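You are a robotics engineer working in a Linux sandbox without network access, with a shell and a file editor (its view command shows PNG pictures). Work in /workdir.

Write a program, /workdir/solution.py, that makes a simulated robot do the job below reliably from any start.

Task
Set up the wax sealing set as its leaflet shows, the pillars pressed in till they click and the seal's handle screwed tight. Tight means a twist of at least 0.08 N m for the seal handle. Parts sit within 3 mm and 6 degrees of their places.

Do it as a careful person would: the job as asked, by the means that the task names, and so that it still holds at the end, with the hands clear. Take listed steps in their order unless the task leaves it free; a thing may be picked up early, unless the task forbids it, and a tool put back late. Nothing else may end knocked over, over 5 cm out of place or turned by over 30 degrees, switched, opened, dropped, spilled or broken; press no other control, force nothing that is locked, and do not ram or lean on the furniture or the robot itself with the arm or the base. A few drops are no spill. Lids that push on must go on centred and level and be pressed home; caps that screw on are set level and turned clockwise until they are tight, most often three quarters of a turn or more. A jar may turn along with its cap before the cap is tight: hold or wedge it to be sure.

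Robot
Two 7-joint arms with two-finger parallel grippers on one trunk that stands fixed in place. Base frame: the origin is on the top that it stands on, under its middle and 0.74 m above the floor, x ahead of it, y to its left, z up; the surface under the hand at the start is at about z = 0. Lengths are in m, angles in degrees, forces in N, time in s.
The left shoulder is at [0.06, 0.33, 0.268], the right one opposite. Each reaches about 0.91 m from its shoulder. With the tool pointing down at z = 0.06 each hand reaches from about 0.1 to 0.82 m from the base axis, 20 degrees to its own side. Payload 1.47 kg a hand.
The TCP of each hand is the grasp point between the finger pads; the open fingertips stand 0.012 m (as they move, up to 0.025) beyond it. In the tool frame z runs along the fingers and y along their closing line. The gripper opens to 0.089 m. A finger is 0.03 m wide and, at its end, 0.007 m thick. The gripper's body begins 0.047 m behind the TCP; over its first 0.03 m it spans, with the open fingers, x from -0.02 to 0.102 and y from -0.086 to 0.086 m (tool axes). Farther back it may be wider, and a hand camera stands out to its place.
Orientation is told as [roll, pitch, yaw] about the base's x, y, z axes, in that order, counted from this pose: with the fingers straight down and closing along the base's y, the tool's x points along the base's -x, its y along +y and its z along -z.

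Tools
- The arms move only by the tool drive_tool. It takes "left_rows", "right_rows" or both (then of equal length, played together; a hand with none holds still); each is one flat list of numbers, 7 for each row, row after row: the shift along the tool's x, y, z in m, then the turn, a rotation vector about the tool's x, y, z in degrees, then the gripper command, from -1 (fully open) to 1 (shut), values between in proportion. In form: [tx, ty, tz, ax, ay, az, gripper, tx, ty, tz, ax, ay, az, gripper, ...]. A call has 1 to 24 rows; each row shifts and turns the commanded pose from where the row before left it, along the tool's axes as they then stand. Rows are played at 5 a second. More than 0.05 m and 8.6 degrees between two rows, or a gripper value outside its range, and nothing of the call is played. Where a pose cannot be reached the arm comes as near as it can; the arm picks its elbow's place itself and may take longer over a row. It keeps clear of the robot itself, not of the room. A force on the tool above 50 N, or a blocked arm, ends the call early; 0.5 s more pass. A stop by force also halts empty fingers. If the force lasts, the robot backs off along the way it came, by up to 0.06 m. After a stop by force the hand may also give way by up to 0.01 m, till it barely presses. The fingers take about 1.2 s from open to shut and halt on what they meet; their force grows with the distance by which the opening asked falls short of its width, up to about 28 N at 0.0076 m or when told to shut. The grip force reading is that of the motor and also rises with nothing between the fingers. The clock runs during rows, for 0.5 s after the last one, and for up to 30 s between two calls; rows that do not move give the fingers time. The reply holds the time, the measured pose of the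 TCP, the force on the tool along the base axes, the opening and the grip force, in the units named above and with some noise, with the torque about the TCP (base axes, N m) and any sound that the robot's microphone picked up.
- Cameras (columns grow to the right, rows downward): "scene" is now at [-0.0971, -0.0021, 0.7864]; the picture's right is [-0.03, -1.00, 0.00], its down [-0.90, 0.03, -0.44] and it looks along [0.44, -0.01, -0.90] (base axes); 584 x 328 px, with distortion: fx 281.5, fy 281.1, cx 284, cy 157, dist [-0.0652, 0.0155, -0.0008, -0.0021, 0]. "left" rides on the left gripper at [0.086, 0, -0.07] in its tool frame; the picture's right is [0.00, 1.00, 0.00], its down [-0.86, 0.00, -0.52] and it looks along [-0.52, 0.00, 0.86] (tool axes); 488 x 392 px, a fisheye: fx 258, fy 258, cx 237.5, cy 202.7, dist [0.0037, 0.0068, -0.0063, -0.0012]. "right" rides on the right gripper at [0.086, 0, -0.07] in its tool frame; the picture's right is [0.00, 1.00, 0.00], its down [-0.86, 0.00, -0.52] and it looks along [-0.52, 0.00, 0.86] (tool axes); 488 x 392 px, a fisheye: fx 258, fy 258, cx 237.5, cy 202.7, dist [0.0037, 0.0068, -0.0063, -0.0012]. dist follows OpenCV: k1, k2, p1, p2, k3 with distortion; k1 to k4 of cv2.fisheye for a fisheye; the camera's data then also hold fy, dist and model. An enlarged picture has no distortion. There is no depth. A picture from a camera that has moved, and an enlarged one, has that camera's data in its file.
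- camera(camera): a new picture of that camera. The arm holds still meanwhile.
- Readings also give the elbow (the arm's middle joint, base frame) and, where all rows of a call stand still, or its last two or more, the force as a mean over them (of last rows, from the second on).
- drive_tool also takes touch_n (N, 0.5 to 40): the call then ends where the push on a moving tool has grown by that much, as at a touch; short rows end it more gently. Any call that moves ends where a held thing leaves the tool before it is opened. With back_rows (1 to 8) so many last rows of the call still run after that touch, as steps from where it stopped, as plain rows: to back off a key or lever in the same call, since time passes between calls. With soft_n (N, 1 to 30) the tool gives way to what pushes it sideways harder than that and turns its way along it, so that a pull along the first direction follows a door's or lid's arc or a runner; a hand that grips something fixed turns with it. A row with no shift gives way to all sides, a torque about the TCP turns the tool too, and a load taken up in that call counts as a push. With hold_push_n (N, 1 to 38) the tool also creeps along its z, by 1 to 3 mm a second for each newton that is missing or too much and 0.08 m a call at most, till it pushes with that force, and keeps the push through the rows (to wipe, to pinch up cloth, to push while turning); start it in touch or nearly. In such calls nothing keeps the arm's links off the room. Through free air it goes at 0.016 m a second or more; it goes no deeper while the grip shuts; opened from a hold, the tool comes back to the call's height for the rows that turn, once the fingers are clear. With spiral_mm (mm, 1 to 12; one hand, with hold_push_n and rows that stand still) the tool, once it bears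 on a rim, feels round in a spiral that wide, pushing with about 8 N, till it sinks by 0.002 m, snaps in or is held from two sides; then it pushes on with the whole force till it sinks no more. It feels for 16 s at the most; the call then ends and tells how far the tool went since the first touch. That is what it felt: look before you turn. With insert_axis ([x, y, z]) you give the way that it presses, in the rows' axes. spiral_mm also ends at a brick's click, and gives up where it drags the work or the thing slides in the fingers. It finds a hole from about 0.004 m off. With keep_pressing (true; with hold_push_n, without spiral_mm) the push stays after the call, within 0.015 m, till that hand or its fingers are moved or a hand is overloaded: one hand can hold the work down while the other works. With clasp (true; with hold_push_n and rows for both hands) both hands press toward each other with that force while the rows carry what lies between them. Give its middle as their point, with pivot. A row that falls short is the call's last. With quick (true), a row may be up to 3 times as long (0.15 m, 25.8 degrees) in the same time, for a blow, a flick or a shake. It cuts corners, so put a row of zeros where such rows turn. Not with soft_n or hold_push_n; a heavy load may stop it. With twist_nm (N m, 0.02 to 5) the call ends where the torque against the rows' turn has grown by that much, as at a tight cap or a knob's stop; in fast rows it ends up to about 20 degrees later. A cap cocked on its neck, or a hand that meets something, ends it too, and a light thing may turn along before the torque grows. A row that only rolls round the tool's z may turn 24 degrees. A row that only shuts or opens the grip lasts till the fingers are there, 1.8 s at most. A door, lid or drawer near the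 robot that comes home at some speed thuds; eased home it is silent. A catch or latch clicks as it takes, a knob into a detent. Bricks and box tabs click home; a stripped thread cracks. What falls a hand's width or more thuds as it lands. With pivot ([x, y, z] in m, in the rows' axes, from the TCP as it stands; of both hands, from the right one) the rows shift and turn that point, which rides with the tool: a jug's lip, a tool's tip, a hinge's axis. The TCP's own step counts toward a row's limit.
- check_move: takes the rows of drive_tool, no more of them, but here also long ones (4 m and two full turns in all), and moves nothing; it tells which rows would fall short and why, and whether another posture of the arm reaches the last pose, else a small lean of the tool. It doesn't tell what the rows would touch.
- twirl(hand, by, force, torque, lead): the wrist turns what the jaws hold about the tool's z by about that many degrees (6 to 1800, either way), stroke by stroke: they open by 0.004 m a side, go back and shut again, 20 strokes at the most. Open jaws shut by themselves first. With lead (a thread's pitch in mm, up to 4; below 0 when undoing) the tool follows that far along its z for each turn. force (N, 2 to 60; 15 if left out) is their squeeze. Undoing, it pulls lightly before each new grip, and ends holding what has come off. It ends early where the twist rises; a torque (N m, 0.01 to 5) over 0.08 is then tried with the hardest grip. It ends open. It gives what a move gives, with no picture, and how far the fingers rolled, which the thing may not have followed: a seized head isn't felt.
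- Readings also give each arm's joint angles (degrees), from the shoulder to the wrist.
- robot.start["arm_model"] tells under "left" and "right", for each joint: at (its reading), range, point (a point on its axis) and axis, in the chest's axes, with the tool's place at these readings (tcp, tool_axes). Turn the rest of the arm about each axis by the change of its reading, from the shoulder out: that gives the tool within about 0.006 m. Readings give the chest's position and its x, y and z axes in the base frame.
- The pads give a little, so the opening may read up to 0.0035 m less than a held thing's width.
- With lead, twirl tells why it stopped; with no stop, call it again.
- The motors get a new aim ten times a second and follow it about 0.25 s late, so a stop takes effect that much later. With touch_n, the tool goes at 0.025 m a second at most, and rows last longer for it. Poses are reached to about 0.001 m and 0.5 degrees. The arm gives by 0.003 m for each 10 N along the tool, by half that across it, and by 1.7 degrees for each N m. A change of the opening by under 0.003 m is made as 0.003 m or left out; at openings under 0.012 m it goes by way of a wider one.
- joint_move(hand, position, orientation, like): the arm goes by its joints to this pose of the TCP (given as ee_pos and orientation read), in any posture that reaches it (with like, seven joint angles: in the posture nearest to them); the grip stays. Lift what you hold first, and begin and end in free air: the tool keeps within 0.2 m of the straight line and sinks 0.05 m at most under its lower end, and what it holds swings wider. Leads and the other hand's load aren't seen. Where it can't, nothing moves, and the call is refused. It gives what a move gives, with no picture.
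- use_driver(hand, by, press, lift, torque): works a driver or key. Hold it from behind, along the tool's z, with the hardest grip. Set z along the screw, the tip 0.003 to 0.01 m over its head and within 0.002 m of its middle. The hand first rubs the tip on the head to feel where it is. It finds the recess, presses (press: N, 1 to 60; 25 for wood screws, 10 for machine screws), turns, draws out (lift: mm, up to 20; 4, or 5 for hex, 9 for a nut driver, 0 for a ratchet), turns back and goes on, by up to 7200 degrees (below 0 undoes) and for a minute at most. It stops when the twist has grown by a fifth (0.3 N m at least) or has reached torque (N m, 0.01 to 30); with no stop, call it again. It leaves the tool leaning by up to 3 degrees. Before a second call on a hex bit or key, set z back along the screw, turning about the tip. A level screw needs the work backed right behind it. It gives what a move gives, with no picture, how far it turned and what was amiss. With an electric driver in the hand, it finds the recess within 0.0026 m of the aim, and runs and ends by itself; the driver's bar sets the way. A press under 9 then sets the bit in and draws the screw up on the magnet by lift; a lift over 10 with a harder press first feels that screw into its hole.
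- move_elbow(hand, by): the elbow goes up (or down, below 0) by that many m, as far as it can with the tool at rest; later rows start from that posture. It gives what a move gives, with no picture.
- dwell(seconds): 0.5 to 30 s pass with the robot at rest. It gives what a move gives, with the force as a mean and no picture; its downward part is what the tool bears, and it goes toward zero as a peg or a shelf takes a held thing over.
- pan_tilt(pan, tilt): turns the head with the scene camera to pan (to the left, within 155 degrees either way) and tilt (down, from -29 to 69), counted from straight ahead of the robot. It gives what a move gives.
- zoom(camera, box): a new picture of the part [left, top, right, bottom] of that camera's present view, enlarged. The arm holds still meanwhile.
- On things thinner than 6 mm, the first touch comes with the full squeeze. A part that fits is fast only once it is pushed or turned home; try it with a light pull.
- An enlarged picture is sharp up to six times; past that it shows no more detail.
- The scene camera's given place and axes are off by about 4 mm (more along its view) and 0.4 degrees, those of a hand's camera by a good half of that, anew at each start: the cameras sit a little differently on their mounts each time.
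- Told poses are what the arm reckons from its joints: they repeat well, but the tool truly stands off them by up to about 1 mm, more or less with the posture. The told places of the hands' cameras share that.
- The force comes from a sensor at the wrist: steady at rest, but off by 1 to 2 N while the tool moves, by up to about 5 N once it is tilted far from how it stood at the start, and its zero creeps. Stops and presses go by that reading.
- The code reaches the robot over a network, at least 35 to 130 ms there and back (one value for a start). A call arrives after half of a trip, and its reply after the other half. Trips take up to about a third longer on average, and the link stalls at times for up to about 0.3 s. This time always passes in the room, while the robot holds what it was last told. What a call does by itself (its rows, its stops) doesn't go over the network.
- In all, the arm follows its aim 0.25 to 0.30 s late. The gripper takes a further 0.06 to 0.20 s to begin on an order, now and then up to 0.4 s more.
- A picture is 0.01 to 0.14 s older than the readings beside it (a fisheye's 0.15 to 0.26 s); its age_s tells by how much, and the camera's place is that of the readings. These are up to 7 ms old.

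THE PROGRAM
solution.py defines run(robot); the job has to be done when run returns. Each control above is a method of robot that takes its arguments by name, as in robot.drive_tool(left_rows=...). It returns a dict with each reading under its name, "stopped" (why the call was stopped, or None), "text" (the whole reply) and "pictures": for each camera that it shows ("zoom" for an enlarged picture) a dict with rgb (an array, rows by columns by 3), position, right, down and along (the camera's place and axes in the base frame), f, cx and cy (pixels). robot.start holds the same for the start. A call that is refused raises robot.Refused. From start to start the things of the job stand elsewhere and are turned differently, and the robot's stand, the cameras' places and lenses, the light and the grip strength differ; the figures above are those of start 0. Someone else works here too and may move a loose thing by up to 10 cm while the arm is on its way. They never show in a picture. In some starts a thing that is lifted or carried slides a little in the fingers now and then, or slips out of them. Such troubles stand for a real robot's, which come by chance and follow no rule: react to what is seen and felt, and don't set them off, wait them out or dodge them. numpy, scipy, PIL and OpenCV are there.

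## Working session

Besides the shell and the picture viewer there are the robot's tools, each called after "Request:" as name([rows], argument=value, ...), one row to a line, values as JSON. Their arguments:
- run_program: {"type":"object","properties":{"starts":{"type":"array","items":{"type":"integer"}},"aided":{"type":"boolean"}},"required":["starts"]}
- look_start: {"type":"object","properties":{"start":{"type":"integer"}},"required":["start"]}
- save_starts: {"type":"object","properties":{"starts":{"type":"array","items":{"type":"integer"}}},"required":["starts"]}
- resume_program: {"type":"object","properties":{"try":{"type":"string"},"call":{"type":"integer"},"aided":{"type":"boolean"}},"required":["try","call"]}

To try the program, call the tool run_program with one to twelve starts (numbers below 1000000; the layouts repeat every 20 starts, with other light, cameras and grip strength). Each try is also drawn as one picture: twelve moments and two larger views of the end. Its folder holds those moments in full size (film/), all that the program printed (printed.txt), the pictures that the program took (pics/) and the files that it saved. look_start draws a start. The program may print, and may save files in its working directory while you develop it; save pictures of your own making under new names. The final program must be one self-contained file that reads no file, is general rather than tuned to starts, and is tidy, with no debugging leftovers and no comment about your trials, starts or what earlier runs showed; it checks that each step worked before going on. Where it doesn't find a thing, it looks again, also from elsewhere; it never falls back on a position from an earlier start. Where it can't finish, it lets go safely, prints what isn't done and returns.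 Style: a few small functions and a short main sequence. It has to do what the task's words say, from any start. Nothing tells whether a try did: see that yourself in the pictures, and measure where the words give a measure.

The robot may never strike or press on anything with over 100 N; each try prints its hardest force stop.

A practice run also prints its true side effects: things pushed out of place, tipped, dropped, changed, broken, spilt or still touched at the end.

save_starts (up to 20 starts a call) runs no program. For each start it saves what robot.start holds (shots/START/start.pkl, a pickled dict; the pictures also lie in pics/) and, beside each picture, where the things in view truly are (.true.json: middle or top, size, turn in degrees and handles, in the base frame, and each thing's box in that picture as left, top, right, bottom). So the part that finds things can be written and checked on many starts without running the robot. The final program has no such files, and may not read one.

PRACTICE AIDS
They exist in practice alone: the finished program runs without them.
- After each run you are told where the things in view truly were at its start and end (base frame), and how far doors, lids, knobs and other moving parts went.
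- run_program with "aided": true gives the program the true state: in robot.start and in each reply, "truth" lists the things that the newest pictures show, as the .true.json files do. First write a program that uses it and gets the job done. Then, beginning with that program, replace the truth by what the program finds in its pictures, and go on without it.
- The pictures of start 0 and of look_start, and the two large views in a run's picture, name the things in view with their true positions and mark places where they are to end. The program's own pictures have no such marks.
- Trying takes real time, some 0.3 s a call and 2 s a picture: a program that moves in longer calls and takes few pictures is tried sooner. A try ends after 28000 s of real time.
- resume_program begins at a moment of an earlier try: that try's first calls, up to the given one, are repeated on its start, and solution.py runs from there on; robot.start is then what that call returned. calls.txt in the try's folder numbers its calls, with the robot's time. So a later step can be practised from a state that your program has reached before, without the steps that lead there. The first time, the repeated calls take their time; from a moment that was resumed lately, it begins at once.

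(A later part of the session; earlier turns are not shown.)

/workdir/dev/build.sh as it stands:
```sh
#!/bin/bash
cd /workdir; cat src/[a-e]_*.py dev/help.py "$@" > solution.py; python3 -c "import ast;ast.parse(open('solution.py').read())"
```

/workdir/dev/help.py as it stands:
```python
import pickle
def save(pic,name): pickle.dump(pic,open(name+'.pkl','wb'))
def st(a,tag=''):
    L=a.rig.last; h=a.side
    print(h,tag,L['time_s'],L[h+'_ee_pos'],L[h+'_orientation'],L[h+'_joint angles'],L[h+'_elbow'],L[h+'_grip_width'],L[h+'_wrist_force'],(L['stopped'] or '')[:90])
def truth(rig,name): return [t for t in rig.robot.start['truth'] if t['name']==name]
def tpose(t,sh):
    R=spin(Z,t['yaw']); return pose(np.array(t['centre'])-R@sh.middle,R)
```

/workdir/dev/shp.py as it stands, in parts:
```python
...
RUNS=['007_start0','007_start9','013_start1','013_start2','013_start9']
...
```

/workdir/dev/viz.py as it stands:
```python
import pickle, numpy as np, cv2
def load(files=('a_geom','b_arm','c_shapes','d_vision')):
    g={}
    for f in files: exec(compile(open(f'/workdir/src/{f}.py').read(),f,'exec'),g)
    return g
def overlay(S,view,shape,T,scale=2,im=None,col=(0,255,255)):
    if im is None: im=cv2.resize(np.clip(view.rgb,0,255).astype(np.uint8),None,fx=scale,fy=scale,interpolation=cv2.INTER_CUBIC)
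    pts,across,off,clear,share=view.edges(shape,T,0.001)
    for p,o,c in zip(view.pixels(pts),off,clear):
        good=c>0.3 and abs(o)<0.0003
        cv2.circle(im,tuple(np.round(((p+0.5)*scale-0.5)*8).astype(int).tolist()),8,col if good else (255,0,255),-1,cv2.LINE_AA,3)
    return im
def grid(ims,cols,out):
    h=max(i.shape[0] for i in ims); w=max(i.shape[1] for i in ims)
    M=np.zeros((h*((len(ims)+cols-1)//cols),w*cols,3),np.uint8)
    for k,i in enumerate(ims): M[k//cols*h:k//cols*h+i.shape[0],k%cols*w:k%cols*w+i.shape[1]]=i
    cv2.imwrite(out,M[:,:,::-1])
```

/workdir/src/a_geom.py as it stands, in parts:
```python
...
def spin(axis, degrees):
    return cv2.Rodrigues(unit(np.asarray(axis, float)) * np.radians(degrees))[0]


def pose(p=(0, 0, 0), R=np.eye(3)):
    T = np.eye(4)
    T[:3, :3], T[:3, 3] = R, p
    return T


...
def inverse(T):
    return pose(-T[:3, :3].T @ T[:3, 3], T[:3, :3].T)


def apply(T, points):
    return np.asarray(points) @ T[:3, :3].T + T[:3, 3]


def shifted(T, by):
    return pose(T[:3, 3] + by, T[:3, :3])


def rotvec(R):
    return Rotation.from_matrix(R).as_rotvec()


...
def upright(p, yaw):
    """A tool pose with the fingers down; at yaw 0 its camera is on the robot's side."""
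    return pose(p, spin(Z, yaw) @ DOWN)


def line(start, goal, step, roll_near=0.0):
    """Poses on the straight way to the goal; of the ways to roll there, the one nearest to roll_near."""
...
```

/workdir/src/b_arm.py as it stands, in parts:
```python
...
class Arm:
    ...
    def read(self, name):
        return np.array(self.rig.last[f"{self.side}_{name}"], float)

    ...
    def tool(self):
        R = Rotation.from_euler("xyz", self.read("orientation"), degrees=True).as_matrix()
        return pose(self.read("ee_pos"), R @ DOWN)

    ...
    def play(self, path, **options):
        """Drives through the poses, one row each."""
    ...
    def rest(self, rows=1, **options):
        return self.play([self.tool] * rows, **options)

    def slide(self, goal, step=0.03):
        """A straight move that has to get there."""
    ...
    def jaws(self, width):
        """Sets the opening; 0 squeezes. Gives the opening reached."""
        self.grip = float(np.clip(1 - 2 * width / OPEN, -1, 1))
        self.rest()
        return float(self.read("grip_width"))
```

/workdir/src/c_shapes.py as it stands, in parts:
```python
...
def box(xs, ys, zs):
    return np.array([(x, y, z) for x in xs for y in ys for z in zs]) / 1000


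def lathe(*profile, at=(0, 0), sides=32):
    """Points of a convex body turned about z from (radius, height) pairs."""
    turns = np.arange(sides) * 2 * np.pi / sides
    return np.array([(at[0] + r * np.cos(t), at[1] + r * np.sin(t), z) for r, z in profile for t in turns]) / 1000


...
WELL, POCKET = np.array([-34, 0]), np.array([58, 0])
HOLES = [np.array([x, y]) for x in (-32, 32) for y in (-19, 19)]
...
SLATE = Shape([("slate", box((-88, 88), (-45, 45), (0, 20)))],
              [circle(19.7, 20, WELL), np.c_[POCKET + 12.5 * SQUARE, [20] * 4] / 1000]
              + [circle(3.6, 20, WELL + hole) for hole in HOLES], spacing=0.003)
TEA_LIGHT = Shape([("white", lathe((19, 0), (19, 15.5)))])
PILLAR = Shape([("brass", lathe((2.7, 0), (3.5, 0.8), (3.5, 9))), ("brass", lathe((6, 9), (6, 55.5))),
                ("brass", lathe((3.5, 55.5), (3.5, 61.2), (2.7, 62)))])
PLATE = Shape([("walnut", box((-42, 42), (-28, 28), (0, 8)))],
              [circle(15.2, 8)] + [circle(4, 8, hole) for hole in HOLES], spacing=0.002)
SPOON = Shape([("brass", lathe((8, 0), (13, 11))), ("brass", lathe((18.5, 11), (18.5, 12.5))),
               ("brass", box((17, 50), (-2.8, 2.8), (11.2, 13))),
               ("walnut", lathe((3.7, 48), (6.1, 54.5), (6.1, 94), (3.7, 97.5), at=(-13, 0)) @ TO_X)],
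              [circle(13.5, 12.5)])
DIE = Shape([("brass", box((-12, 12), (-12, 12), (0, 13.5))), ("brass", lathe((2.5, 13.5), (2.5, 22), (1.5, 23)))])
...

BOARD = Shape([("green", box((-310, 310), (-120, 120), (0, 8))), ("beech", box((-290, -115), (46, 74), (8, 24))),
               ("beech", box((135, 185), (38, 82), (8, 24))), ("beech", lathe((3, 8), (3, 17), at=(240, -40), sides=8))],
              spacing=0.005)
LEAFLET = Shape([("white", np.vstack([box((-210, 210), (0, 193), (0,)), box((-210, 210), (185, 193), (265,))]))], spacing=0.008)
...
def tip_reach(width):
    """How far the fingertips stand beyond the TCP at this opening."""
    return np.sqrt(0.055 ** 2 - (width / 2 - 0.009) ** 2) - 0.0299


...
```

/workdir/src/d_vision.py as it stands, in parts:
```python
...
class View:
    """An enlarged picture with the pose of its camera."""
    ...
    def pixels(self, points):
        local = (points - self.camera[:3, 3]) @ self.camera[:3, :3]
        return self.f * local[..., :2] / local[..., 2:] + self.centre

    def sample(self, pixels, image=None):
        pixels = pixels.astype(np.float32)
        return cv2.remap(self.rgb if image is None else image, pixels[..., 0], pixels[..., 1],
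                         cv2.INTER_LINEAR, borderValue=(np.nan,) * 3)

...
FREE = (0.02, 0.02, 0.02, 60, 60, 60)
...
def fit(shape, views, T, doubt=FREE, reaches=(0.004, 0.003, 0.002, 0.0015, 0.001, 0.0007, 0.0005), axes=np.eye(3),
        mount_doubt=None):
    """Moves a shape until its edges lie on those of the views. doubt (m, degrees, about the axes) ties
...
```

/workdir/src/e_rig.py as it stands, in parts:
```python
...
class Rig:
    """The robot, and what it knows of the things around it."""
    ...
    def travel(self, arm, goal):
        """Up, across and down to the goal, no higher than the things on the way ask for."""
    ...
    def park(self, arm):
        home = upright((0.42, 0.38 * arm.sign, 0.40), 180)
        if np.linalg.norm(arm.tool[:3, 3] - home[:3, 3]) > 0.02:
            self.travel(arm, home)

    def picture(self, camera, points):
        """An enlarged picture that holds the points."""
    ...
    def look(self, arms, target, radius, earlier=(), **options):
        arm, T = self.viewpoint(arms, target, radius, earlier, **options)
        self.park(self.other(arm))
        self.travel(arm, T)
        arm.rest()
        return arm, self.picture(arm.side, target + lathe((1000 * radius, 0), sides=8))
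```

View /tmp/a.png

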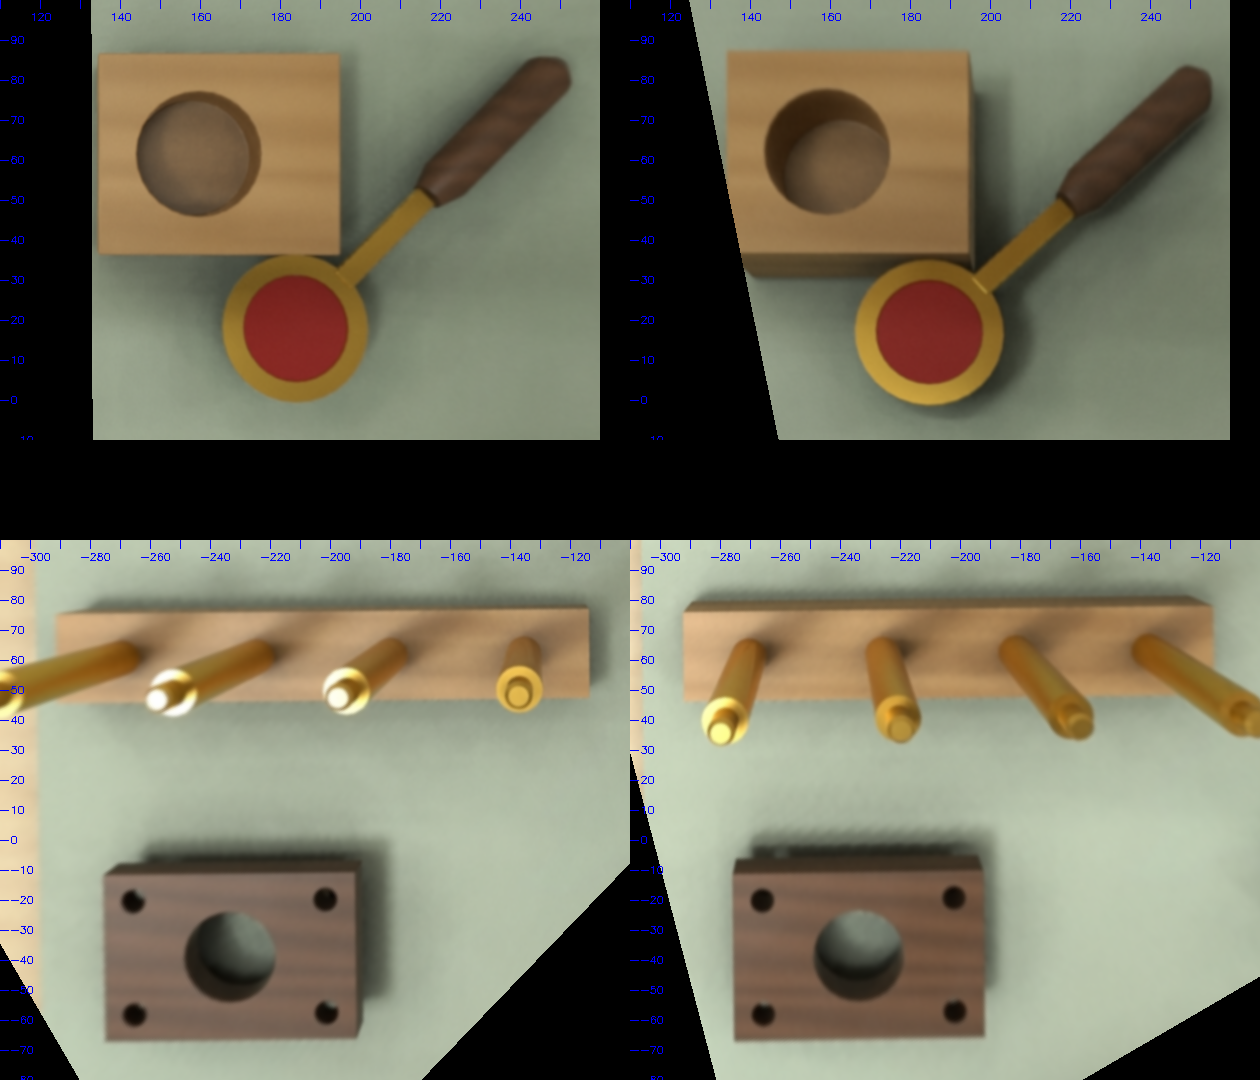

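```bash
cd /workdir && python3 - <<'E'
s=open('src/c_shapes.py').read()
s=s.replace('''box((-290, -115), (46, 74), (8, 24))),
               ("beech", box((135, 185), (38, 82), (8, 24))), ("beech", lathe((3, 8), (3, 17), at=(240, -40), sides=8))],''','''box((-291, -114), (45, 75), (8, 24))),
               ("beech", box((135, 195), (35, 85), (8, 24))), ("beech", lathe((2.5, 8), (2.5, 17), at=(240, -40), sides=8))],''')
open('src/c_shapes.py','w').write(s)
E
cat > dev/m1.py <<'E'

REACH=(.006,.004,.003,.002,.001,.0007,.0005,.0005)
def setup(robot):
    g=Rig(robot); L,R=g.arms
    g.things['board']=(BOARD,tpose(truth(g,'sealing project board')[0],BOARD))
    g.things['leaflet']=(LEAFLET,tpose(truth(g,'sealing leaflet')[0],LEAFLET))
    for i,t in enumerate(truth(g,'brass pillar')): g.things[f'p{i}']=(PILLAR,tpose(t,PILLAR))
    for n,k,sh in [('slate foot','slate',SLATE),('tea light','tea',TEA_LIGHT),('stove plate','plate',PLATE),('melting spoon','spoon',SPOON),('seal die','die',DIE)]:
        g.things[k]=(sh,tpose(truth(g,n)[0],sh))
    g.park(L); g.park(R)
    for arm in (R,L):
        vs=[]; T=g.things['slate'][1]
        for k in range(3): vs.append(g.look([arm],T[:3,3]+0.02*Z,0.11,vs,height=0.16,apart=28)[1])
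        T,s=fit(SLATE,vs,T,(.02,.02,.0003,.1,.1,10),reaches=REACH,mount_doubt=(.003,)*3+(.4,)*3)
        g.mounts[arm.side]=inverse(vs[0].told)@vs[0].camera; g.things['slate']=(SLATE,T)
    return g
def inspect(g,arm,name,doubt=FREE):
    sh,T=g.things[name]; vs=[]
    for k in range(2): vs.append(g.look([arm],apply(T,sh.middle),sh.radius+0.015,vs)[1])
    T,s=fit(sh,vs,T,doubt); g.things[name]=(sh,T); print(name,'seen',(T[:3,3]*1000).round(1),round(s,2)); return T
def say(arm,tag):
    L=arm.rig.last; h=arm.side
    print(' ',tag,'z',L[h+'_ee_pos'],'w',L[h+'_grip_width'],'F',L[h+'_wrist_force'],'M',L[h+'_ft_torque'],(L['stopped'] or '')[:150],[l for l in L['text'].split('\n') if 'sound' in l or 'click' in l or 'heard' in l])
def pick(g,arm,name,G,width):
    sh,T=g.things[name]
    arm.jaws(width+0.016); g.travel(arm,shifted(G,-0.05*G[:3,2]))
    arm.slide(shifted(G,-0.02*G[:3,2])); arm.play(line(arm.tool,G,0.003),touch_n=6); say(arm,'at grasp')
    arm.jaws(0); say(arm,'shut')
    arm.load=(sh,inverse(arm.tool)@T); del g.things[name]
    arm.slide(shifted(arm.tool,0.03*Z)); say(arm,'lifted')
def hover(g,arm,seat,up):
    sh,H=arm.load; S=g.things['slate'][1]
    g.travel(arm,shifted(S@seat@inverse(H),up*Z)); arm.rest()
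    v=g.picture(arm.side,apply(S,SLATE.corners)); v.occluders=[(arm.shape,arm.tool),(sh,arm.tool@H)]+[t for n,t in g.things.items() if n in g.placed]
    S1,s1=fit(SLATE,[v],S,(.005,.005,.0003,.1,.1,3),reaches=REACH[2:])
    v=g.picture(arm.side,apply(arm.tool@H,sh.middle+lathe((1000*sh.radius+5,0),sides=8))); v.occluders=[(arm.shape,arm.tool)]
    T,s2=fit(sh,[v],arm.tool@H,(.002,.0005,.002,1,4,1),axes=arm.tool[:3,:3],reaches=REACH[2:])
    H1=inverse(arm.tool)@T
    print(' slate',((S1-S)[:3,3]*1000).round(2),round(s1,2),'held',((H1-H)[:3,3]*1000).round(2),np.degrees(rotvec(H1[:3,:3]@H[:3,:3].T)).round(1),round(s2,2))
    arm.load=(sh,H1); g.things['slate']=(SLATE,S1)
    return S1@seat@inverse(H1)
def height(g,arm): return ((inverse(g.things['slate'][1])@arm.tool@arm.load[1])[:3,3]*1000).round(1)
def place(g,arm,name,seat,entry,width,force):
    G=hover(g,arm,seat,entry+0.012)
    arm.slide(shifted(G,(entry+0.003)*Z))
    arm.play(line(arm.tool,shifted(G,-0.006*Z),0.001)[:24],touch_n=4); say(arm,f'touch {height(g,arm)}')
    arm.rest(5,hold_push_n=force); say(arm,f'push {height(g,arm)}'); 
    if name in('tea','p0'): print(arm.rig.last['text'])
    arm.rest(3); say(arm,f'rest {height(g,arm)}')
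    g.things[name]=(arm.load[0],g.things['slate'][1]@seat); g.placed.append(name); arm.load=None
    arm.jaws(width+0.012); say(arm,'open'); arm.slide(shifted(arm.tool,0.05*Z))
def grasp(T,p,yaw,width,bite):
    return upright(apply(T,np.array(p)/1000)+(tip_reach(width)-bite)*Z,yaw)
def yaw_of(T): return np.degrees(np.arctan2(T[1,0],T[0,0]))
def near180(y,step): return 180+((y-180+step/2)%step-step/2)
def run(robot):
    g=setup(robot); L,R=g.arms; g.placed=[]
    sy=yaw_of(g.things['slate'][1])
    T=inspect(g,L,'tea'); T=pose(T[:3,3],spin(Z,sy)); g.things['tea']=(TEA_LIGHT,T)
    pick(g,L,'tea',grasp(T,(0,0,12),near180(sy,90),.038,.004),.038)
    place(g,L,'tea',pose((-.034,0,.015)),.005,.038,6)
    for i in range(4):
        T=inspect(g,L,f'p{i}',(.02,.02,.001,.5,.5,1)); T=pose(T[:3,3],spin(Z,sy)); g.things[f'p{i}']=(PILLAR,T)
        pick(g,L,f'p{i}',grasp(T,(0,0,44),near180(sy,90),.012,.01),.012)
        place(g,L,f'p{i}',pose((*(WELL+HOLES[i])/1000,.011)),.009,.012,[10,20,30,38][i])
    g.look([L],g.things['slate'][1][:3,3],0.1)
E
dev/build.sh dev/m1.py
```

```text
(no output)
```

Request:
run_program(starts=[0], aided=true)

```text
start 0: the program crashed; ended at 153 s after 110 calls; force stops 0; side effects: none; picture: runs/014_start0/film.png
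truly, at the start (base frame, m): slate foot middle [0.27, 0.006, 0.018], turned -92.0 degrees; tea light middle [0.174, -0.065, 0.016], turned 78.0 degrees; stove plate middle [0.257, 0.241, 0.02], turned -92.0 degrees; melting spoon middle [0.394, -0.027, 0.015], turned 100.0 degrees; seal die middle [0.198, -0.214, 0.02], turned -129.0 degrees; brass pillar middle [0.357, 0.274, 0.046], turned -92.0 degrees; brass pillar middle [0.356, 0.229, 0.046], turned -92.0 degrees; brass pillar middle [0.355, 0.184, 0.046], turned -92.0 degrees; brass pillar middle [0.354, 0.139, 0.046], turned -92.0 degrees; seal handle middle [0.212, -0.288, 0.019], turned 165.0 degrees; sealing leaflet middle [0.558, 0.049, 0.133], turned -89.0 degrees; sealing project board middle [0.29, 0.006, 0.012], turned -92.0 degrees; painting cloth middle [0.311, 0.507, 0.02], its own corners [[0.293, 0.504, 0.001], [0.252, 0.426, 0.007], [0.356, 0.477, 0.001], [0.405, 0.613, 0.018]], 29% lying open
truly, at the end (base frame, m): slate foot middle [0.27, 0.006, 0.018], turned -92.0 degrees; tea light middle [0.273, 0.04, 0.034], turned 78.0 degrees; stove plate middle [0.257, 0.241, 0.02], turned -92.0 degrees; melting spoon middle [0.394, -0.027, 0.015], turned 100.0 degrees; seal die middle [0.198, -0.214, 0.02], turned -129.0 degrees; brass pillar middle [0.253, 0.073, 0.053], turned -92.0 degrees; brass pillar middle [0.291, 0.071, 0.053], turned -92.0 degrees; brass pillar middle [0.355, 0.184, 0.046], turned -92.0 degrees; brass pillar middle [0.354, 0.139, 0.046], turned -92.0 degrees; seal handle middle [0.212, -0.288, 0.019], turned 165.0 degrees; sealing project board middle [0.29, 0.006, 0.012], turned -92.0 degrees; sealing leaflet middle [0.558, 0.049, 0.133], turned -89.0 degrees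; painting cloth middle [0.311, 0.507, 0.02], its own corners [[0.293, 0.504, 0.001], [0.252, 0.426, 0.007], [0.356, 0.477, 0.001], [0.405, 0.613, 0.018]], 29% lying open
 -0.381, 0.3983]
right_orientation: [-0.3, -0.2, 180.0]
right_wrist_force: [-0.1, 0.0, 0.2]
right_mean force: [-0.04, 0.14, 0.28]
right_ft_torque: [0.01, -0.02, 0.01]
right_grip_width: 0.0889
right_gripper_force: 0.0
right_joint angles: [-10.8, -20.4, 1.9, 109.2, 1.0, 91.4, -8.9]
right_elbow: [0.0081, -0.3179, 0.5609]
left joints allow a turn about the tool's z of: [220.0, -170.0]
chest position: [0.0001, 0.0001, 0.2679]
chest axes: [[1.0, 0.0, 0.0], [0.0, 1.0, 0.0], [0.0, 0.0, 1.0]]
head pan, tilt: [-1.9, 63.6]
  rest [-65.9 -18.   15.3] z [0.2537, 0.0718, 0.0817] w 0.0121 F [0.6, -0.9, -0.5] M [0.07, 0.06, 0.0]  []
  open z [0.2537, 0.0718, 0.0817] w 0.0238 F [0.4, -0.6, 0.0] M [0.09, 0.08, 0.0]  []
p1 seen [357.6 227.9  14.9] 0.72
  at grasp z [0.3578, 0.2281, 0.0734] w 0.0277 F [0.5, -0.4, -0.2] M [0.06, 0.09, 0.01]  []
  shut z [0.3579, 0.228, 0.0735] w 0.0121 F [0.6, -0.4, -0.2] M [0.03, 0.1, 0.01]  []
  lifted z [0.3579, 0.2283, 0.1036] w 0.0121 F [0.1, -0.6, -1.1] M [0.09, 0.04, 0.0]  []
 slate [ 0.02  0.   -0.18] 0.95 held [ 1.37  0.34 -0.07] [ 0.4  1.3 -0. ] 0.74
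  touch [-65.9  19.3  14.5] z [0.2921, 0.071, 0.0807] w 0.0121 F [0.9, -0.2, 0.7] M [0.02, 0.03, 0.01] stopped in row 11 (left hand): the force on the tool changed by as much as was asked; the commanded pose now lies on the row's line, as far along as t []
  push [-65.3  21.3  13.7] z [0.2939, 0.0701, 0.0799] w 0.0121 F [-1.3, 6.1, 19.6] M [0.32, 0.16, -0.01]  []
  rest [-65.2  21.4  13.7] z [0.294, 0.07, 0.0799] w 0.0121 F [-1.3, 5.9, 19.6] M [0.34, 0.14, -0.01]  []
  open z [0.2938, 0.0702, 0.0802] w 0.0238 F [0.4, -0.4, 0.0] M [0.05, 0.07, 0.01]  []
Traceback (most recent call last):
  File "solution.py", line 606, in run
    place(g,L,f'p{i}',pose((*(WELL+HOLES[i])/1000,.011)),.009,.012,[10,20,30,38][i])
    ~~~~~^^^^^^^^^^^^^^^^^^^^^^^^^^^^^^^^^^^^^^^^^^^^^^^^^^^^^^^^^^^^^^^^^^^^^^^^^^^
  File "solution.py", line 592, in place
    arm.jaws(width+0.012); say(arm,'open'); arm.slide(shifted(arm.tool,0.05*Z))
                                            ~~~~~~~~~^^^^^^^^^^^^^^^^^^^^^^^^^^
  File "solution.py", line 172, in slide
    raise Trouble(f"the {self.side} hand fell short of {goal[:3, 3].round(3)}")
<run_path>.Trouble: the left hand fell short of [0.294 0.07  0.13 ]
```

```bash
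cd /workdir && grep -v "^right\|^chest\|^head\|^left_[oejg]\|^left j" runs/014_start0/printed.txt | cut -c1-420 | head -60; ls runs/014_start0/pics | tail -8; tail -3 runs/014_start0/calls.txt | cut -c1-300
```

```text
tea seen [174.6 -66.4   8.6] 0.88
  at grasp z [0.1747, -0.0663, 0.0401] w 0.0538 F [0.0, -0.4, -0.2] M [0.05, 0.0, 0.0]  []
  shut z [0.1747, -0.0663, 0.0402] w 0.0371 F [0.1, -0.3, 0.0] M [0.05, 0.03, 0.01]  []
  lifted z [0.1744, -0.0654, 0.0705] w 0.0371 F [-0.2, -0.3, -0.5] M [0.05, -0.01, -0.01]  []
 slate [-0.12 -0.16 -0.25] 0.94 held [-1.47  0.71  2.48] [-0.3  1.6 -0. ] 0.84
  touch [-33.3   0.4  19.1] z [0.2749, 0.0386, 0.0609] w 0.0371 F [-0.7, -0.2, 0.1] M [0.08, -0.03, 0.0] stopped in row 8 (left hand): the force on the tool changed by as much as was asked; the commanded pose now lies on the row's line, as far along as th []
  push [-32.7   0.1  18.5] z [0.2746, 0.0381, 0.0603] w 0.0371 F [-1.7, -0.4, 3.8] M [0.08, -0.01, 0.01]  []
time_s: 85.0
left_wrist_force: [-1.7, -0.4, 3.8]
left_mean force: [-1.61, 0.85, 4.73]
left_ft_torque: [0.08, -0.01, 0.01]
  rest [-32.8   0.2  18.5] z [0.2747, 0.0381, 0.0603] w 0.0371 F [-1.5, -0.5, 3.8] M [0.09, -0.02, 0.0]  []
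  open z [0.2748, 0.0382, 0.0603] w 0.0499 F [-0.1, -0.3, -0.6] M [0.04, 0.0, 0.0]  []
p0 seen [358.6 273.2  14.1] 0.68
  at grasp z [0.3583, 0.2732, 0.0737] w 0.0281 F [0.5, 0.0, -0.3] M [0.0, 0.08, 0.01]  []
  shut z [0.3583, 0.2733, 0.0736] w 0.0121 F [0.6, 0.2, -0.2] M [-0.01, 0.09, 0.01]  []
  lifted z [0.3588, 0.2731, 0.1039] w 0.0121 F [0.5, -0.5, -1.0] M [0.08, 0.09, 0.0]  []
 slate [-0.42 -0.03  0.08] 0.94 held [ 1.5   0.44 -0.92] [ 0.2  1.2 -0. ] 0.72
  touch [-65.5 -17.8  19.2] z [0.2539, 0.0714, 0.0856] w 0.0121 F [0.4, -0.7, -0.1] M [0.08, 0.0, 0.0] stopped in row 5 (left hand): the force on the tool changed by as much as was asked; the commanded pose now lies on the row's line, as far along as th []
  push [-65.9 -18.   15.3] z [0.2537, 0.0718, 0.0817] w 0.0121 F [0.5, -0.8, -0.1] M [0.07, 0.02, 0.0]  []
time_s: 119.3
left_wrist_force: [0.5, -0.8, -0.1]
left_mean force: [-0.46, 0.83, 5.79]
left_ft_torque: [0.07, 0.02, 0.0]
  rest [-65.9 -18.   15.3] z [0.2537, 0.0718, 0.0817] w 0.0121 F [0.6, -0.9, -0.5] M [0.07, 0.06, 0.0]  []
  open z [0.2537, 0.0718, 0.0817] w 0.0238 F [0.4, -0.6, 0.0] M [0.09, 0.08, 0.0]  []
p1 seen [357.6 227.9  14.9] 0.72
  at grasp z [0.3578, 0.2281, 0.0734] w 0.0277 F [0.5, -0.4, -0.2] M [0.06, 0.09, 0.01]  []
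  shut z [0.3579, 0.228, 0.0735] w 0.0121 F [0.6, -0.4, -0.2] M [0.03, 0.1, 0.01]  []
  lifted z [0.3579, 0.2283, 0.1036] w 0.0121 F [0.1, -0.6, -1.1] M [0.09, 0.04, 0.0]  []
 slate [ 0.02  0.   -0.18] 0.95 held [ 1.37  0.34 -0.07] [ 0.4  1.3 -0. ] 0.74
  touch [-65.9  19.3  14.5] z [0.2921, 0.071, 0.0807] w 0.0121 F [0.9, -0.2, 0.7] M [0.02, 0.03, 0.01] stopped in row 11 (left hand): the force on the tool changed by as much as was asked; the commanded pose now lies on the row's line, as far along as t []
  push [-65.3  21.3  13.7] z [0.2939, 0.0701, 0.0799] w 0.0121 F [-1.3, 6.1, 19.6] M [0.32, 0.16, -0.01]  []
  rest [-65.2  21.4  13.7] z [0.294, 0.07, 0.0799] w 0.0121 F [-1.3, 5.9, 19.6] M [0.34, 0.14, -0.01]  []
  open z [0.2938, 0.0702, 0.0802] w 0.0238 F [0.4, -0.4, 0.0] M [0.05, 0.07, 0.01]  []
Traceback (most recent call last):
  File "solution.py", line 606, in run
    place(g,L,f'p{i}',pose((*(WELL+HOLES[i])/1000,.011)),.009,.012,[10,20,30,38][i])
    ~~~~~^^^^^^^^^^^^^^^^^^^^^^^^^^^^^^^^^^^^^^^^^^^^^^^^^^^^^^^^^^^^^^^^^^^^^^^^^^^
  File "solution.py", line 592, in place
    arm.jaws(width+0.012); say(arm,'open'); arm.slide(shifted(arm.tool,0.05*Z))
                                            ~~~~~~~~~^^^^^^^^^^^^^^^^^^^^^^^^^^
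  File "solution.py", line 172, in slide
    raise Trouble(f"the {self.side} hand fell short of {goal[:3, 3].round(3)}")
<run_path>.Trouble: the left hand fell short of [0.294 0.07  0.13 ]
109_zoom.json
109_zoom.png
112_zoom.json
112_zoom.png
125_zoom.json
125_zoom.png
126_zoom.json
126_zoom.png
108 150.1 s drive_tool
109 152.1 s drive_tool
110 153.1 s drive_tool
```

```bash
cd /workdir && tail -14 runs/014_start0/calls.txt | cut -c1-200; ls runs/014_start0/; ls runs/014_start0/pics/*.png | tr '\n' ' '; python3 - <<'E'
import sys,glob; sys.path.insert(0,'dev')
from viz import *
fs=sorted(glob.glob('runs/014_start0/pics/*zoom.png'))
grid([cv2.resize(cv2.imread(f)[:,:,::-1],None,fx=.8,fy=.8,interpolation=cv2.INTER_AREA) for f in [fs[8],fs[9],fs[12],fs[13],fs[-2],fs[-1]]],3,'/tmp/a.png')
E
```

```text
97 138.1 s drive_tool
98 139.0 s drive_tool
99 140.0 s drive_tool
100 141.8 s drive_tool
101 142.8 s drive_tool
102 143.6 s drive_tool
103 143.7 s zoom
104 143.7 s zoom
105 144.5 s drive_tool
106 147.2 s drive_tool
107 148.8 s drive_tool
108 150.1 s drive_tool
109 152.1 s drive_tool
110 153.1 s drive_tool
calls.txt
film
film.png
pics
printed.txt
solution.py
runs/014_start0/pics/000_left.png runs/014_start0/pics/000_right.png runs/014_start0/pics/000_scene.png runs/014_start0/pics/011_zoom.png runs/014_start0/pics/015_zoom.png runs/014_start0/pics/020_zoom.png runs/014_start0/pics/030_zoom.png runs/014_start0/pics/036_zoom.png runs/014_start0/pics/041_zoom.png runs/014_start0/pics/045_zoom.png runs/014_start0/pics/048_zoom.png runs/014_start0/pics/062_zoom.png runs/014_start0/pics/063_zoom.png runs/014_start0/pics/078_zoom.png runs/014_start0/pics/084_zoom.png runs/014_start0/pics/097_zoom.png runs/014_start0/pics/098_zoom.png runs/014_start0/pics/109_zoom.png runs/014_start0/pics/112_zoom.png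 runs/014_start0/pics/125_zoom.png runs/014_start0/pics/126_zoom.png 
```

View /tmp/a.png

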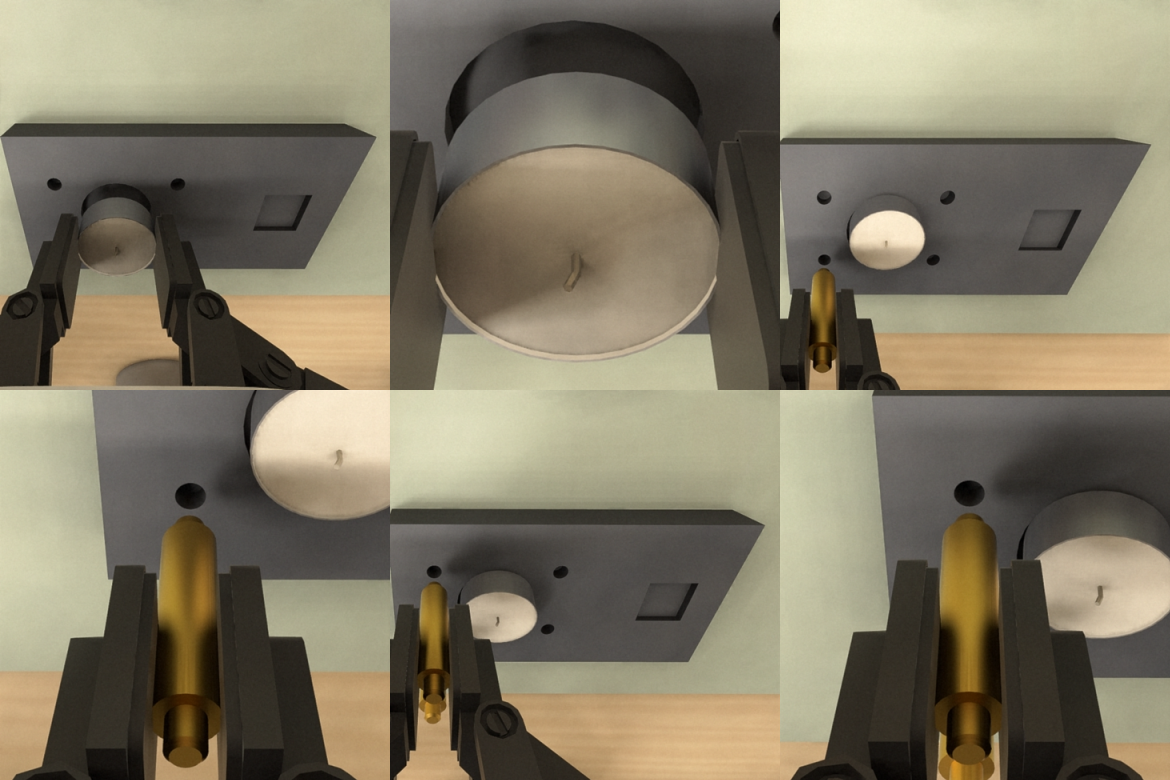

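```bash
cd /workdir && awk '$2>78 && $2<88' runs/014_start0/calls.txt; cat > solution.py <<'E'
def run(robot):
    print(list(robot.start.keys())[-12:])
    def d(tag,rows,**o):
        r=robot.drive_tool(left_rows=rows,**o)
        ex=[l for l in r['text'].split('\n') if not l.startswith(('left_','right','chest','head','left j'))]
        print(tag,r['left_ee_pos'],r['left_orientation'],r['left_grip_width'],r['left_wrist_force'],ex,[k for k in r if not k.startswith(('left','right','chest','head'))] if tag=='push20' else '')
    Z=[0,0,0,0,0,0,1]
    print(robot.start['text'][:600])
    d('push20',Z*10,hold_push_n=20)
    d('push38',Z*10,hold_push_n=38)
    d('push2',Z*8,hold_push_n=2)
    d('open',[0,0,0,0,0,0,0.46])
    d('up',[0,0,-0.025,0,0,0,0.46]*2)
    d('rest',[0,0,0,0,0,0,0.46]*2)
E
```

```text
46 78.8 s drive_tool
47 79.6 s drive_tool
48 80.4 s drive_tool
49 80.5 s zoom
50 80.5 s zoom
51 81.3 s drive_tool
52 83.5 s drive_tool
53 85.0 s drive_tool
54 86.2 s drive_tool
55 87.8 s drive_tool
```

Request:
resume_program(try="014_start0", call=106)

```text
start 0: the program ran to its end; ended at 158 s after 6 calls; force stops 0; side effects: none; picture: runs/015_start0/film.png
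truly, at the start (base frame, m): slate foot middle [0.27, 0.006, 0.018], turned -92.0 degrees; tea light middle [0.174, -0.065, 0.016], turned 78.0 degrees; stove plate middle [0.257, 0.241, 0.02], turned -92.0 degrees; melting spoon middle [0.394, -0.027, 0.015], turned 100.0 degrees; seal die middle [0.198, -0.214, 0.02], turned -129.0 degrees; brass pillar middle [0.357, 0.274, 0.046], turned -92.0 degrees; brass pillar middle [0.356, 0.229, 0.046], turned -92.0 degrees; brass pillar middle [0.355, 0.184, 0.046], turned -92.0 degrees; brass pillar middle [0.354, 0.139, 0.046], turned -92.0 degrees; seal handle middle [0.212, -0.288, 0.019], turned 165.0 degrees; sealing leaflet middle [0.558, 0.049, 0.133], turned -89.0 degrees; sealing project board middle [0.29, 0.006, 0.012], turned -92.0 degrees; painting cloth middle [0.311, 0.507, 0.02], its own corners [[0.293, 0.504, 0.001], [0.252, 0.426, 0.007], [0.356, 0.477, 0.001], [0.405, 0.613, 0.018]], 29% lying open
truly, at the end (base frame, m): slate foot middle [0.27, 0.006, 0.018], turned -91.0 degrees; tea light middle [0.27, 0.039, 0.031], turned 80.0 degrees; stove plate middle [0.256, 0.241, 0.02], turned -92.0 degrees; melting spoon middle [0.394, -0.027, 0.015], turned 100.0 degrees; seal die middle [0.198, -0.214, 0.02], turned -129.0 degrees; brass pillar middle [0.252, 0.073, 0.053], turned -91.0 degrees; brass pillar middle [0.29, 0.071, 0.053], turned -97.0 degrees; brass pillar middle [0.355, 0.184, 0.046], turned -92.0 degrees; brass pillar middle [0.354, 0.139, 0.046], turned -92.0 degrees; seal handle middle [0.213, -0.286, 0.019], turned 113.0 degrees; sealing project board middle [0.29, 0.006, 0.012], turned -92.0 degrees; sealing leaflet middle [0.558, 0.049, 0.133], turned -89.0 degrees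; painting cloth middle [0.311, 0.507, 0.02], its own corners [[0.293, 0.504, 0.001], [0.252, 0.426, 0.007], [0.356, 0.477, 0.001], [0.405, 0.613, 0.018]], 29% lying open
['right_ft_torque', 'right_grip_width', 'right_gripper_force', 'right_joint angles', 'right_elbow', "left joints allow a turn about the tool's z of", 'chest position', 'chest axes', 'head pan, tilt', 'stopped in row 11 (left hand)', 'pictures', 'arm_model']
time_s: 147.2
left_ee_pos: [0.2925, 0.071, 0.0808]
left_orientation: [0.6, -1.4, 178.8]
left_wrist_force: [0.9, -0.2, 0.7]
left_ft_torque: [0.02, 0.03, 0.01]
left_grip_width: 0.0121
left_gripper_force: 27.9
left_joint angles: [15.2, -8.5, 33.2, 152.3, 10.5, 35.9, 38.4]
left_elbow: [0.0529, 0.302, 0.5639]
right_ee_pos: [0.4191, -0.3811, 0.3984]
right_orientation: [-0.3, -0.2, 180.0]
right_wrist_force: [0.1, -0.1, 0.4]
right_ft_torque: [0.02, 0.02, 0.01]
right_grip_width: 0.0889
right_gripper_force: 0.1
right_joint angles: [-10.8, -20.4, 1.9, 109.2, 1.0, 91.4, -8.9]
right_elbow: [0.0079, -0.3179
push20 [0.2941, 0.07, 0.0798] [0.3, -1.3, 178.8] 0.0121 [-1.3, 5.9, 19.6] ['time_s: 149.8'] ['stopped', 'text', 'time_s', 'pictures']
push38 [0.2943, 0.0705, 0.0534] [0.1, -0.9, 179.0] 0.0121 [-4.8, 13.2, 39.9] ['time_s: 152.4', 'heard: snap'] 
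push2 [0.2932, 0.0705, 0.055] [0.4, -1.1, 178.7] 0.0121 [4.4, 0.6, 1.0] ['time_s: 154.6', 'heard: pop'] 
open [0.2931, 0.0712, 0.0546] [0.3, -1.1, 178.7] 0.0238 [1.1, 2.1, 0.7] ['time_s: 156.2'] 
up [0.2914, 0.0711, 0.1031] [0.3, -1.5, 178.6] 0.0238 [0.4, -0.4, -0.5] ['time_s: 157.1'] 
rest [0.2923, 0.0705, 0.1036] [0.4, -1.5, 178.6] 0.0238 [0.4, -0.6, -0.4] ['time_s: 158.1']
```

```bash
cd /workdir && cat > solution.py <<'E'
def run(robot):
    def d(tag,rows,**o):
        r=robot.drive_tool(left_rows=rows,**o)
        ex=[l for l in r['text'].split('\n') if not l.startswith(('left_','right','chest','head','left j'))]
        print(tag,r['left_ee_pos'],r['left_orientation'],r['left_grip_width'],r['left_wrist_force'],ex,r['stopped'])
    Z=[0,0,0,0,0,0,1]
    d('rest',Z)
    d('spiral',Z*5,hold_push_n=8,spiral_mm=4)
    d('rest',Z*2)
    d('open',[0,0,0,0,0,0,-0.15])
    d('up',[0,0,-0.025,0,0,0,-0.15]*2)
    for i in range(3): d('rest',[0,0,0,0,0,0,-0.15])
E
```

```text
(no output)
```

Request:
resume_program(try="014_start0", call=52)

```text
start 0: the program ran to its end; ended at 94 s after 8 calls; force stops 0; side effects: none; picture: runs/016_start0/film.png
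truly, at the start (base frame, m): slate foot middle [0.27, 0.006, 0.018], turned -92.0 degrees; tea light middle [0.174, -0.065, 0.016], turned 78.0 degrees; stove plate middle [0.257, 0.241, 0.02], turned -92.0 degrees; melting spoon middle [0.394, -0.027, 0.015], turned 100.0 degrees; seal die middle [0.198, -0.214, 0.02], turned -129.0 degrees; brass pillar middle [0.357, 0.274, 0.046], turned -92.0 degrees; brass pillar middle [0.356, 0.229, 0.046], turned -92.0 degrees; brass pillar middle [0.355, 0.184, 0.046], turned -92.0 degrees; brass pillar middle [0.354, 0.139, 0.046], turned -92.0 degrees; seal handle middle [0.212, -0.288, 0.019], turned 165.0 degrees; sealing leaflet middle [0.558, 0.049, 0.133], turned -89.0 degrees; sealing project board middle [0.29, 0.006, 0.012], turned -92.0 degrees; painting cloth middle [0.311, 0.507, 0.02], its own corners [[0.293, 0.504, 0.001], [0.252, 0.426, 0.007], [0.356, 0.477, 0.001], [0.405, 0.613, 0.018]], 29% lying open
truly, at the end (base frame, m): slate foot middle [0.27, 0.006, 0.018], turned -92.0 degrees; tea light middle [0.271, 0.041, 0.031], turned 79.0 degrees; stove plate middle [0.257, 0.241, 0.02], turned -92.0 degrees; melting spoon middle [0.394, -0.027, 0.015], turned 100.0 degrees; seal die middle [0.198, -0.214, 0.02], turned -129.0 degrees; brass pillar middle [0.357, 0.274, 0.046], turned -92.0 degrees; brass pillar middle [0.356, 0.229, 0.046], turned -92.0 degrees; brass pillar middle [0.355, 0.184, 0.046], turned -92.0 degrees; brass pillar middle [0.354, 0.139, 0.046], turned -92.0 degrees; seal handle middle [0.212, -0.288, 0.019], turned 165.0 degrees; sealing project board middle [0.29, 0.006, 0.012], turned -92.0 degrees; sealing leaflet middle [0.558, 0.049, 0.133], turned -89.0 degrees
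rest [0.2751, 0.0386, 0.061] [0.0, -1.6, 178.3] 0.0371 [-0.2, -0.4, -0.2] ['time_s: 84.2'] None
spiral [0.2719, 0.04, 0.0552] [0.0, -1.6, 178.3] 0.0371 [0.8, -1.2, 0.8] ['time_s: 88.4', 'the left tool went since the first touch: [-0.0027, 0.0015, -0.0053]', 'stopped in row 5 (left hand): it sank and bears again, or is held from two sides; the commanded pose is now the measured one'] stopped in row 5 (left hand): it sank and bears again, or is held from two sides; the commanded pose is now the measured one
rest [0.2719, 0.04, 0.0553] [0.0, -1.6, 178.3] 0.0371 [0.6, -1.0, 0.2] ['time_s: 89.4'] None
open [0.2719, 0.04, 0.0552] [0.0, -1.6, 178.3] 0.0511 [0.4, -0.5, -0.1] ['time_s: 90.6'] None
up [0.2733, 0.0395, 0.1057] [0.1, -1.5, 178.3] 0.0511 [0.6, -0.3, -0.6] ['time_s: 91.5'] None
rest [0.2734, 0.0395, 0.1053] [0.0, -1.6, 178.3] 0.0511 [0.2, -0.2, -0.6] ['time_s: 92.3'] None
rest [0.2733, 0.0395, 0.1052] [0.0, -1.6, 178.3] 0.0511 [0.2, -0.3, -0.7] ['time_s: 93.1'] None
rest [0.2734, 0.0395, 0.1053] [0.0, -1.6, 178.3] 0.0511 [0.3, -0.3, -0.6] ['time_s: 93.9'] None
```

```bash
cd /workdir && cat > dev/col.py <<'E'
import sys; sys.path.insert(0,'/workdir/dev')
from shp import *
def feat(c): 
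    c=np.log(c+4); return np.array([c[...,0]-c[...,1],c[...,2]-c[...,1],c.mean(-1)]).T
rng=np.random.default_rng(0)
for run in RUNS[2:]:
    D=pickle.load(open(f'/workdir/runs/{run}/D.pkl','rb'))
    TB=tpose([t for t in D['truth'] if t['name']=='sealing project board'][0],BOARD)
    P=apply(TB,box(np.arange(-300,300,4),np.arange(-110,110,4),(8,)))
    pics=[('scene',p) for p in D['scene']]+[(s,p) for s in('left','right') for p in D['cal'+s][:2]]+[D[k][0] for k in('seal handle','seal die','tea light','stove plate','rack')]
    for s,p in pics:
        v=View(p); c=v.sample(v.pixels(P)[None])[0]; c=c[~np.isnan(c).any(1)]; c=c[c[:,1]>c[:,0]*1.0]; c=c[c[:,1]>c[:,2]*1.0]
        print(run,s,len(c),np.median(c,0).round(),np.median(feat(c),0), 'img mean',v.rgb.mean((0,1)).round())
E
python3 dev/col.py
```

```text
013_start1 scene 3758 [143. 148. 128.] [-0.03 -0.14  4.97] img mean [162. 152. 132.]
013_start1 scene 3033 [138. 142. 121.] [-0.03 -0.14  4.92] img mean [158. 148. 127.]
013_start1 left 2225 [135. 137. 115.] [-0.01 -0.17  4.89] img mean [122. 115.  97.]
013_start1 left 1901 [148. 150. 126.] [-0.02 -0.16  4.98] img mean [133. 127. 108.]
013_start1 right 2796 [145. 152. 130.] [-0.04 -0.15  4.98] img mean [131. 128. 109.]
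013_start1 right 2404 [156. 163. 140.] [-0.04 -0.15  5.05] img mean [144. 143. 124.]
013_start1 right 250 [161. 169. 147.] [-0.05 -0.14  5.09] img mean [149. 138. 112.]
013_start1 left 359 [142. 144. 122.] [-0.02 -0.16  4.94] img mean [144. 139. 114.]
013_start1 left 363 [124. 125. 104.] [-0.01 -0.18  4.8 ] img mean [131. 131. 110.]
013_start1 right 739 [133. 139. 119.] [-0.04 -0.14  4.9 ] img mean [123. 122. 105.]
013_start1 left 1990 [150. 152. 129.] [-0.01 -0.16  4.99] img mean [166. 152. 123.]
013_start2 scene 3040 [141. 150. 132.] [-0.06 -0.12  4.98] img mean [158. 152. 133.]
013_start2 scene 3689 [159. 169. 150.] [-0.06 -0.11  5.1 ] img mean [154. 150. 133.]
013_start2 left 2745 [140. 149. 128.] [-0.06 -0.14  4.96] img mean [137. 142. 126.]
013_start2 left 2494 [132. 141. 120.] [-0.06 -0.14  4.9 ] img mean [128. 133. 118.]
013_start2 right 3500 [130. 138. 116.] [-0.06 -0.15  4.88] img mean [134. 140. 121.]
013_start2 right 3463 [115. 122. 102.] [-0.06 -0.14  4.76] img mean [114. 119. 103.]
013_start2 left 505 [146. 155. 133.] [-0.06 -0.15  5.  ] img mean [138. 138. 115.]
013_start2 right 78 [165. 177. 152.] [-0.07 -0.15  5.12] img mean [155. 145. 110.]
013_start2 left 114 [124. 131. 110.] [-0.05 -0.16  4.83] img mean [140. 134. 108.]
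013_start2 left 755 [186. 198. 174.] [-0.06 -0.12  5.25] img mean [168. 169. 147.]
013_start2 left 1903 [171. 182. 160.] [-0.06 -0.13  5.17] img mean [175. 172. 145.]
013_start9 scene 4090 [109. 115. 100.] [-0.05 -0.13  4.72] img mean [117. 112.  98.]
013_start9 scene 2608 [105. 110.  95.] [-0.05 -0.14  4.67] img mean [114. 109.  95.]
013_start9 left 2558 [141. 151. 133.] [-0.07 -0.13  4.98] img mean [122. 122. 106.]
013_start9 left 2202 [143. 153. 134.] [-0.07 -0.13  4.99] img mean [120. 123. 107.]
013_start9 right 2509 [149. 162. 143.] [-0.08 -0.12  5.04] img mean [131. 133. 116.]
013_start9 right 2153 [137. 149. 131.] [-0.08 -0.12  4.96] img mean [121. 125. 110.]
013_start9 right 28 [162. 176. 157.] [-0.09 -0.11  5.13] img mean [137. 124.  98.]
013_start9 right 544 [150. 163. 146.] [-0.08 -0.11  5.06] img mean [147. 157. 135.]
013_start9 left 148 [139. 149. 130.] [-0.07 -0.13  4.96] img mean [155. 150. 124.]
013_start9 right 792 [125. 136. 119.] [-0.08 -0.13  4.87] img mean [113. 117. 101.]
013_start9 left 2327 [125. 136. 117.] [-0.07 -0.14  4.87] img mean [142. 137. 113.]
```

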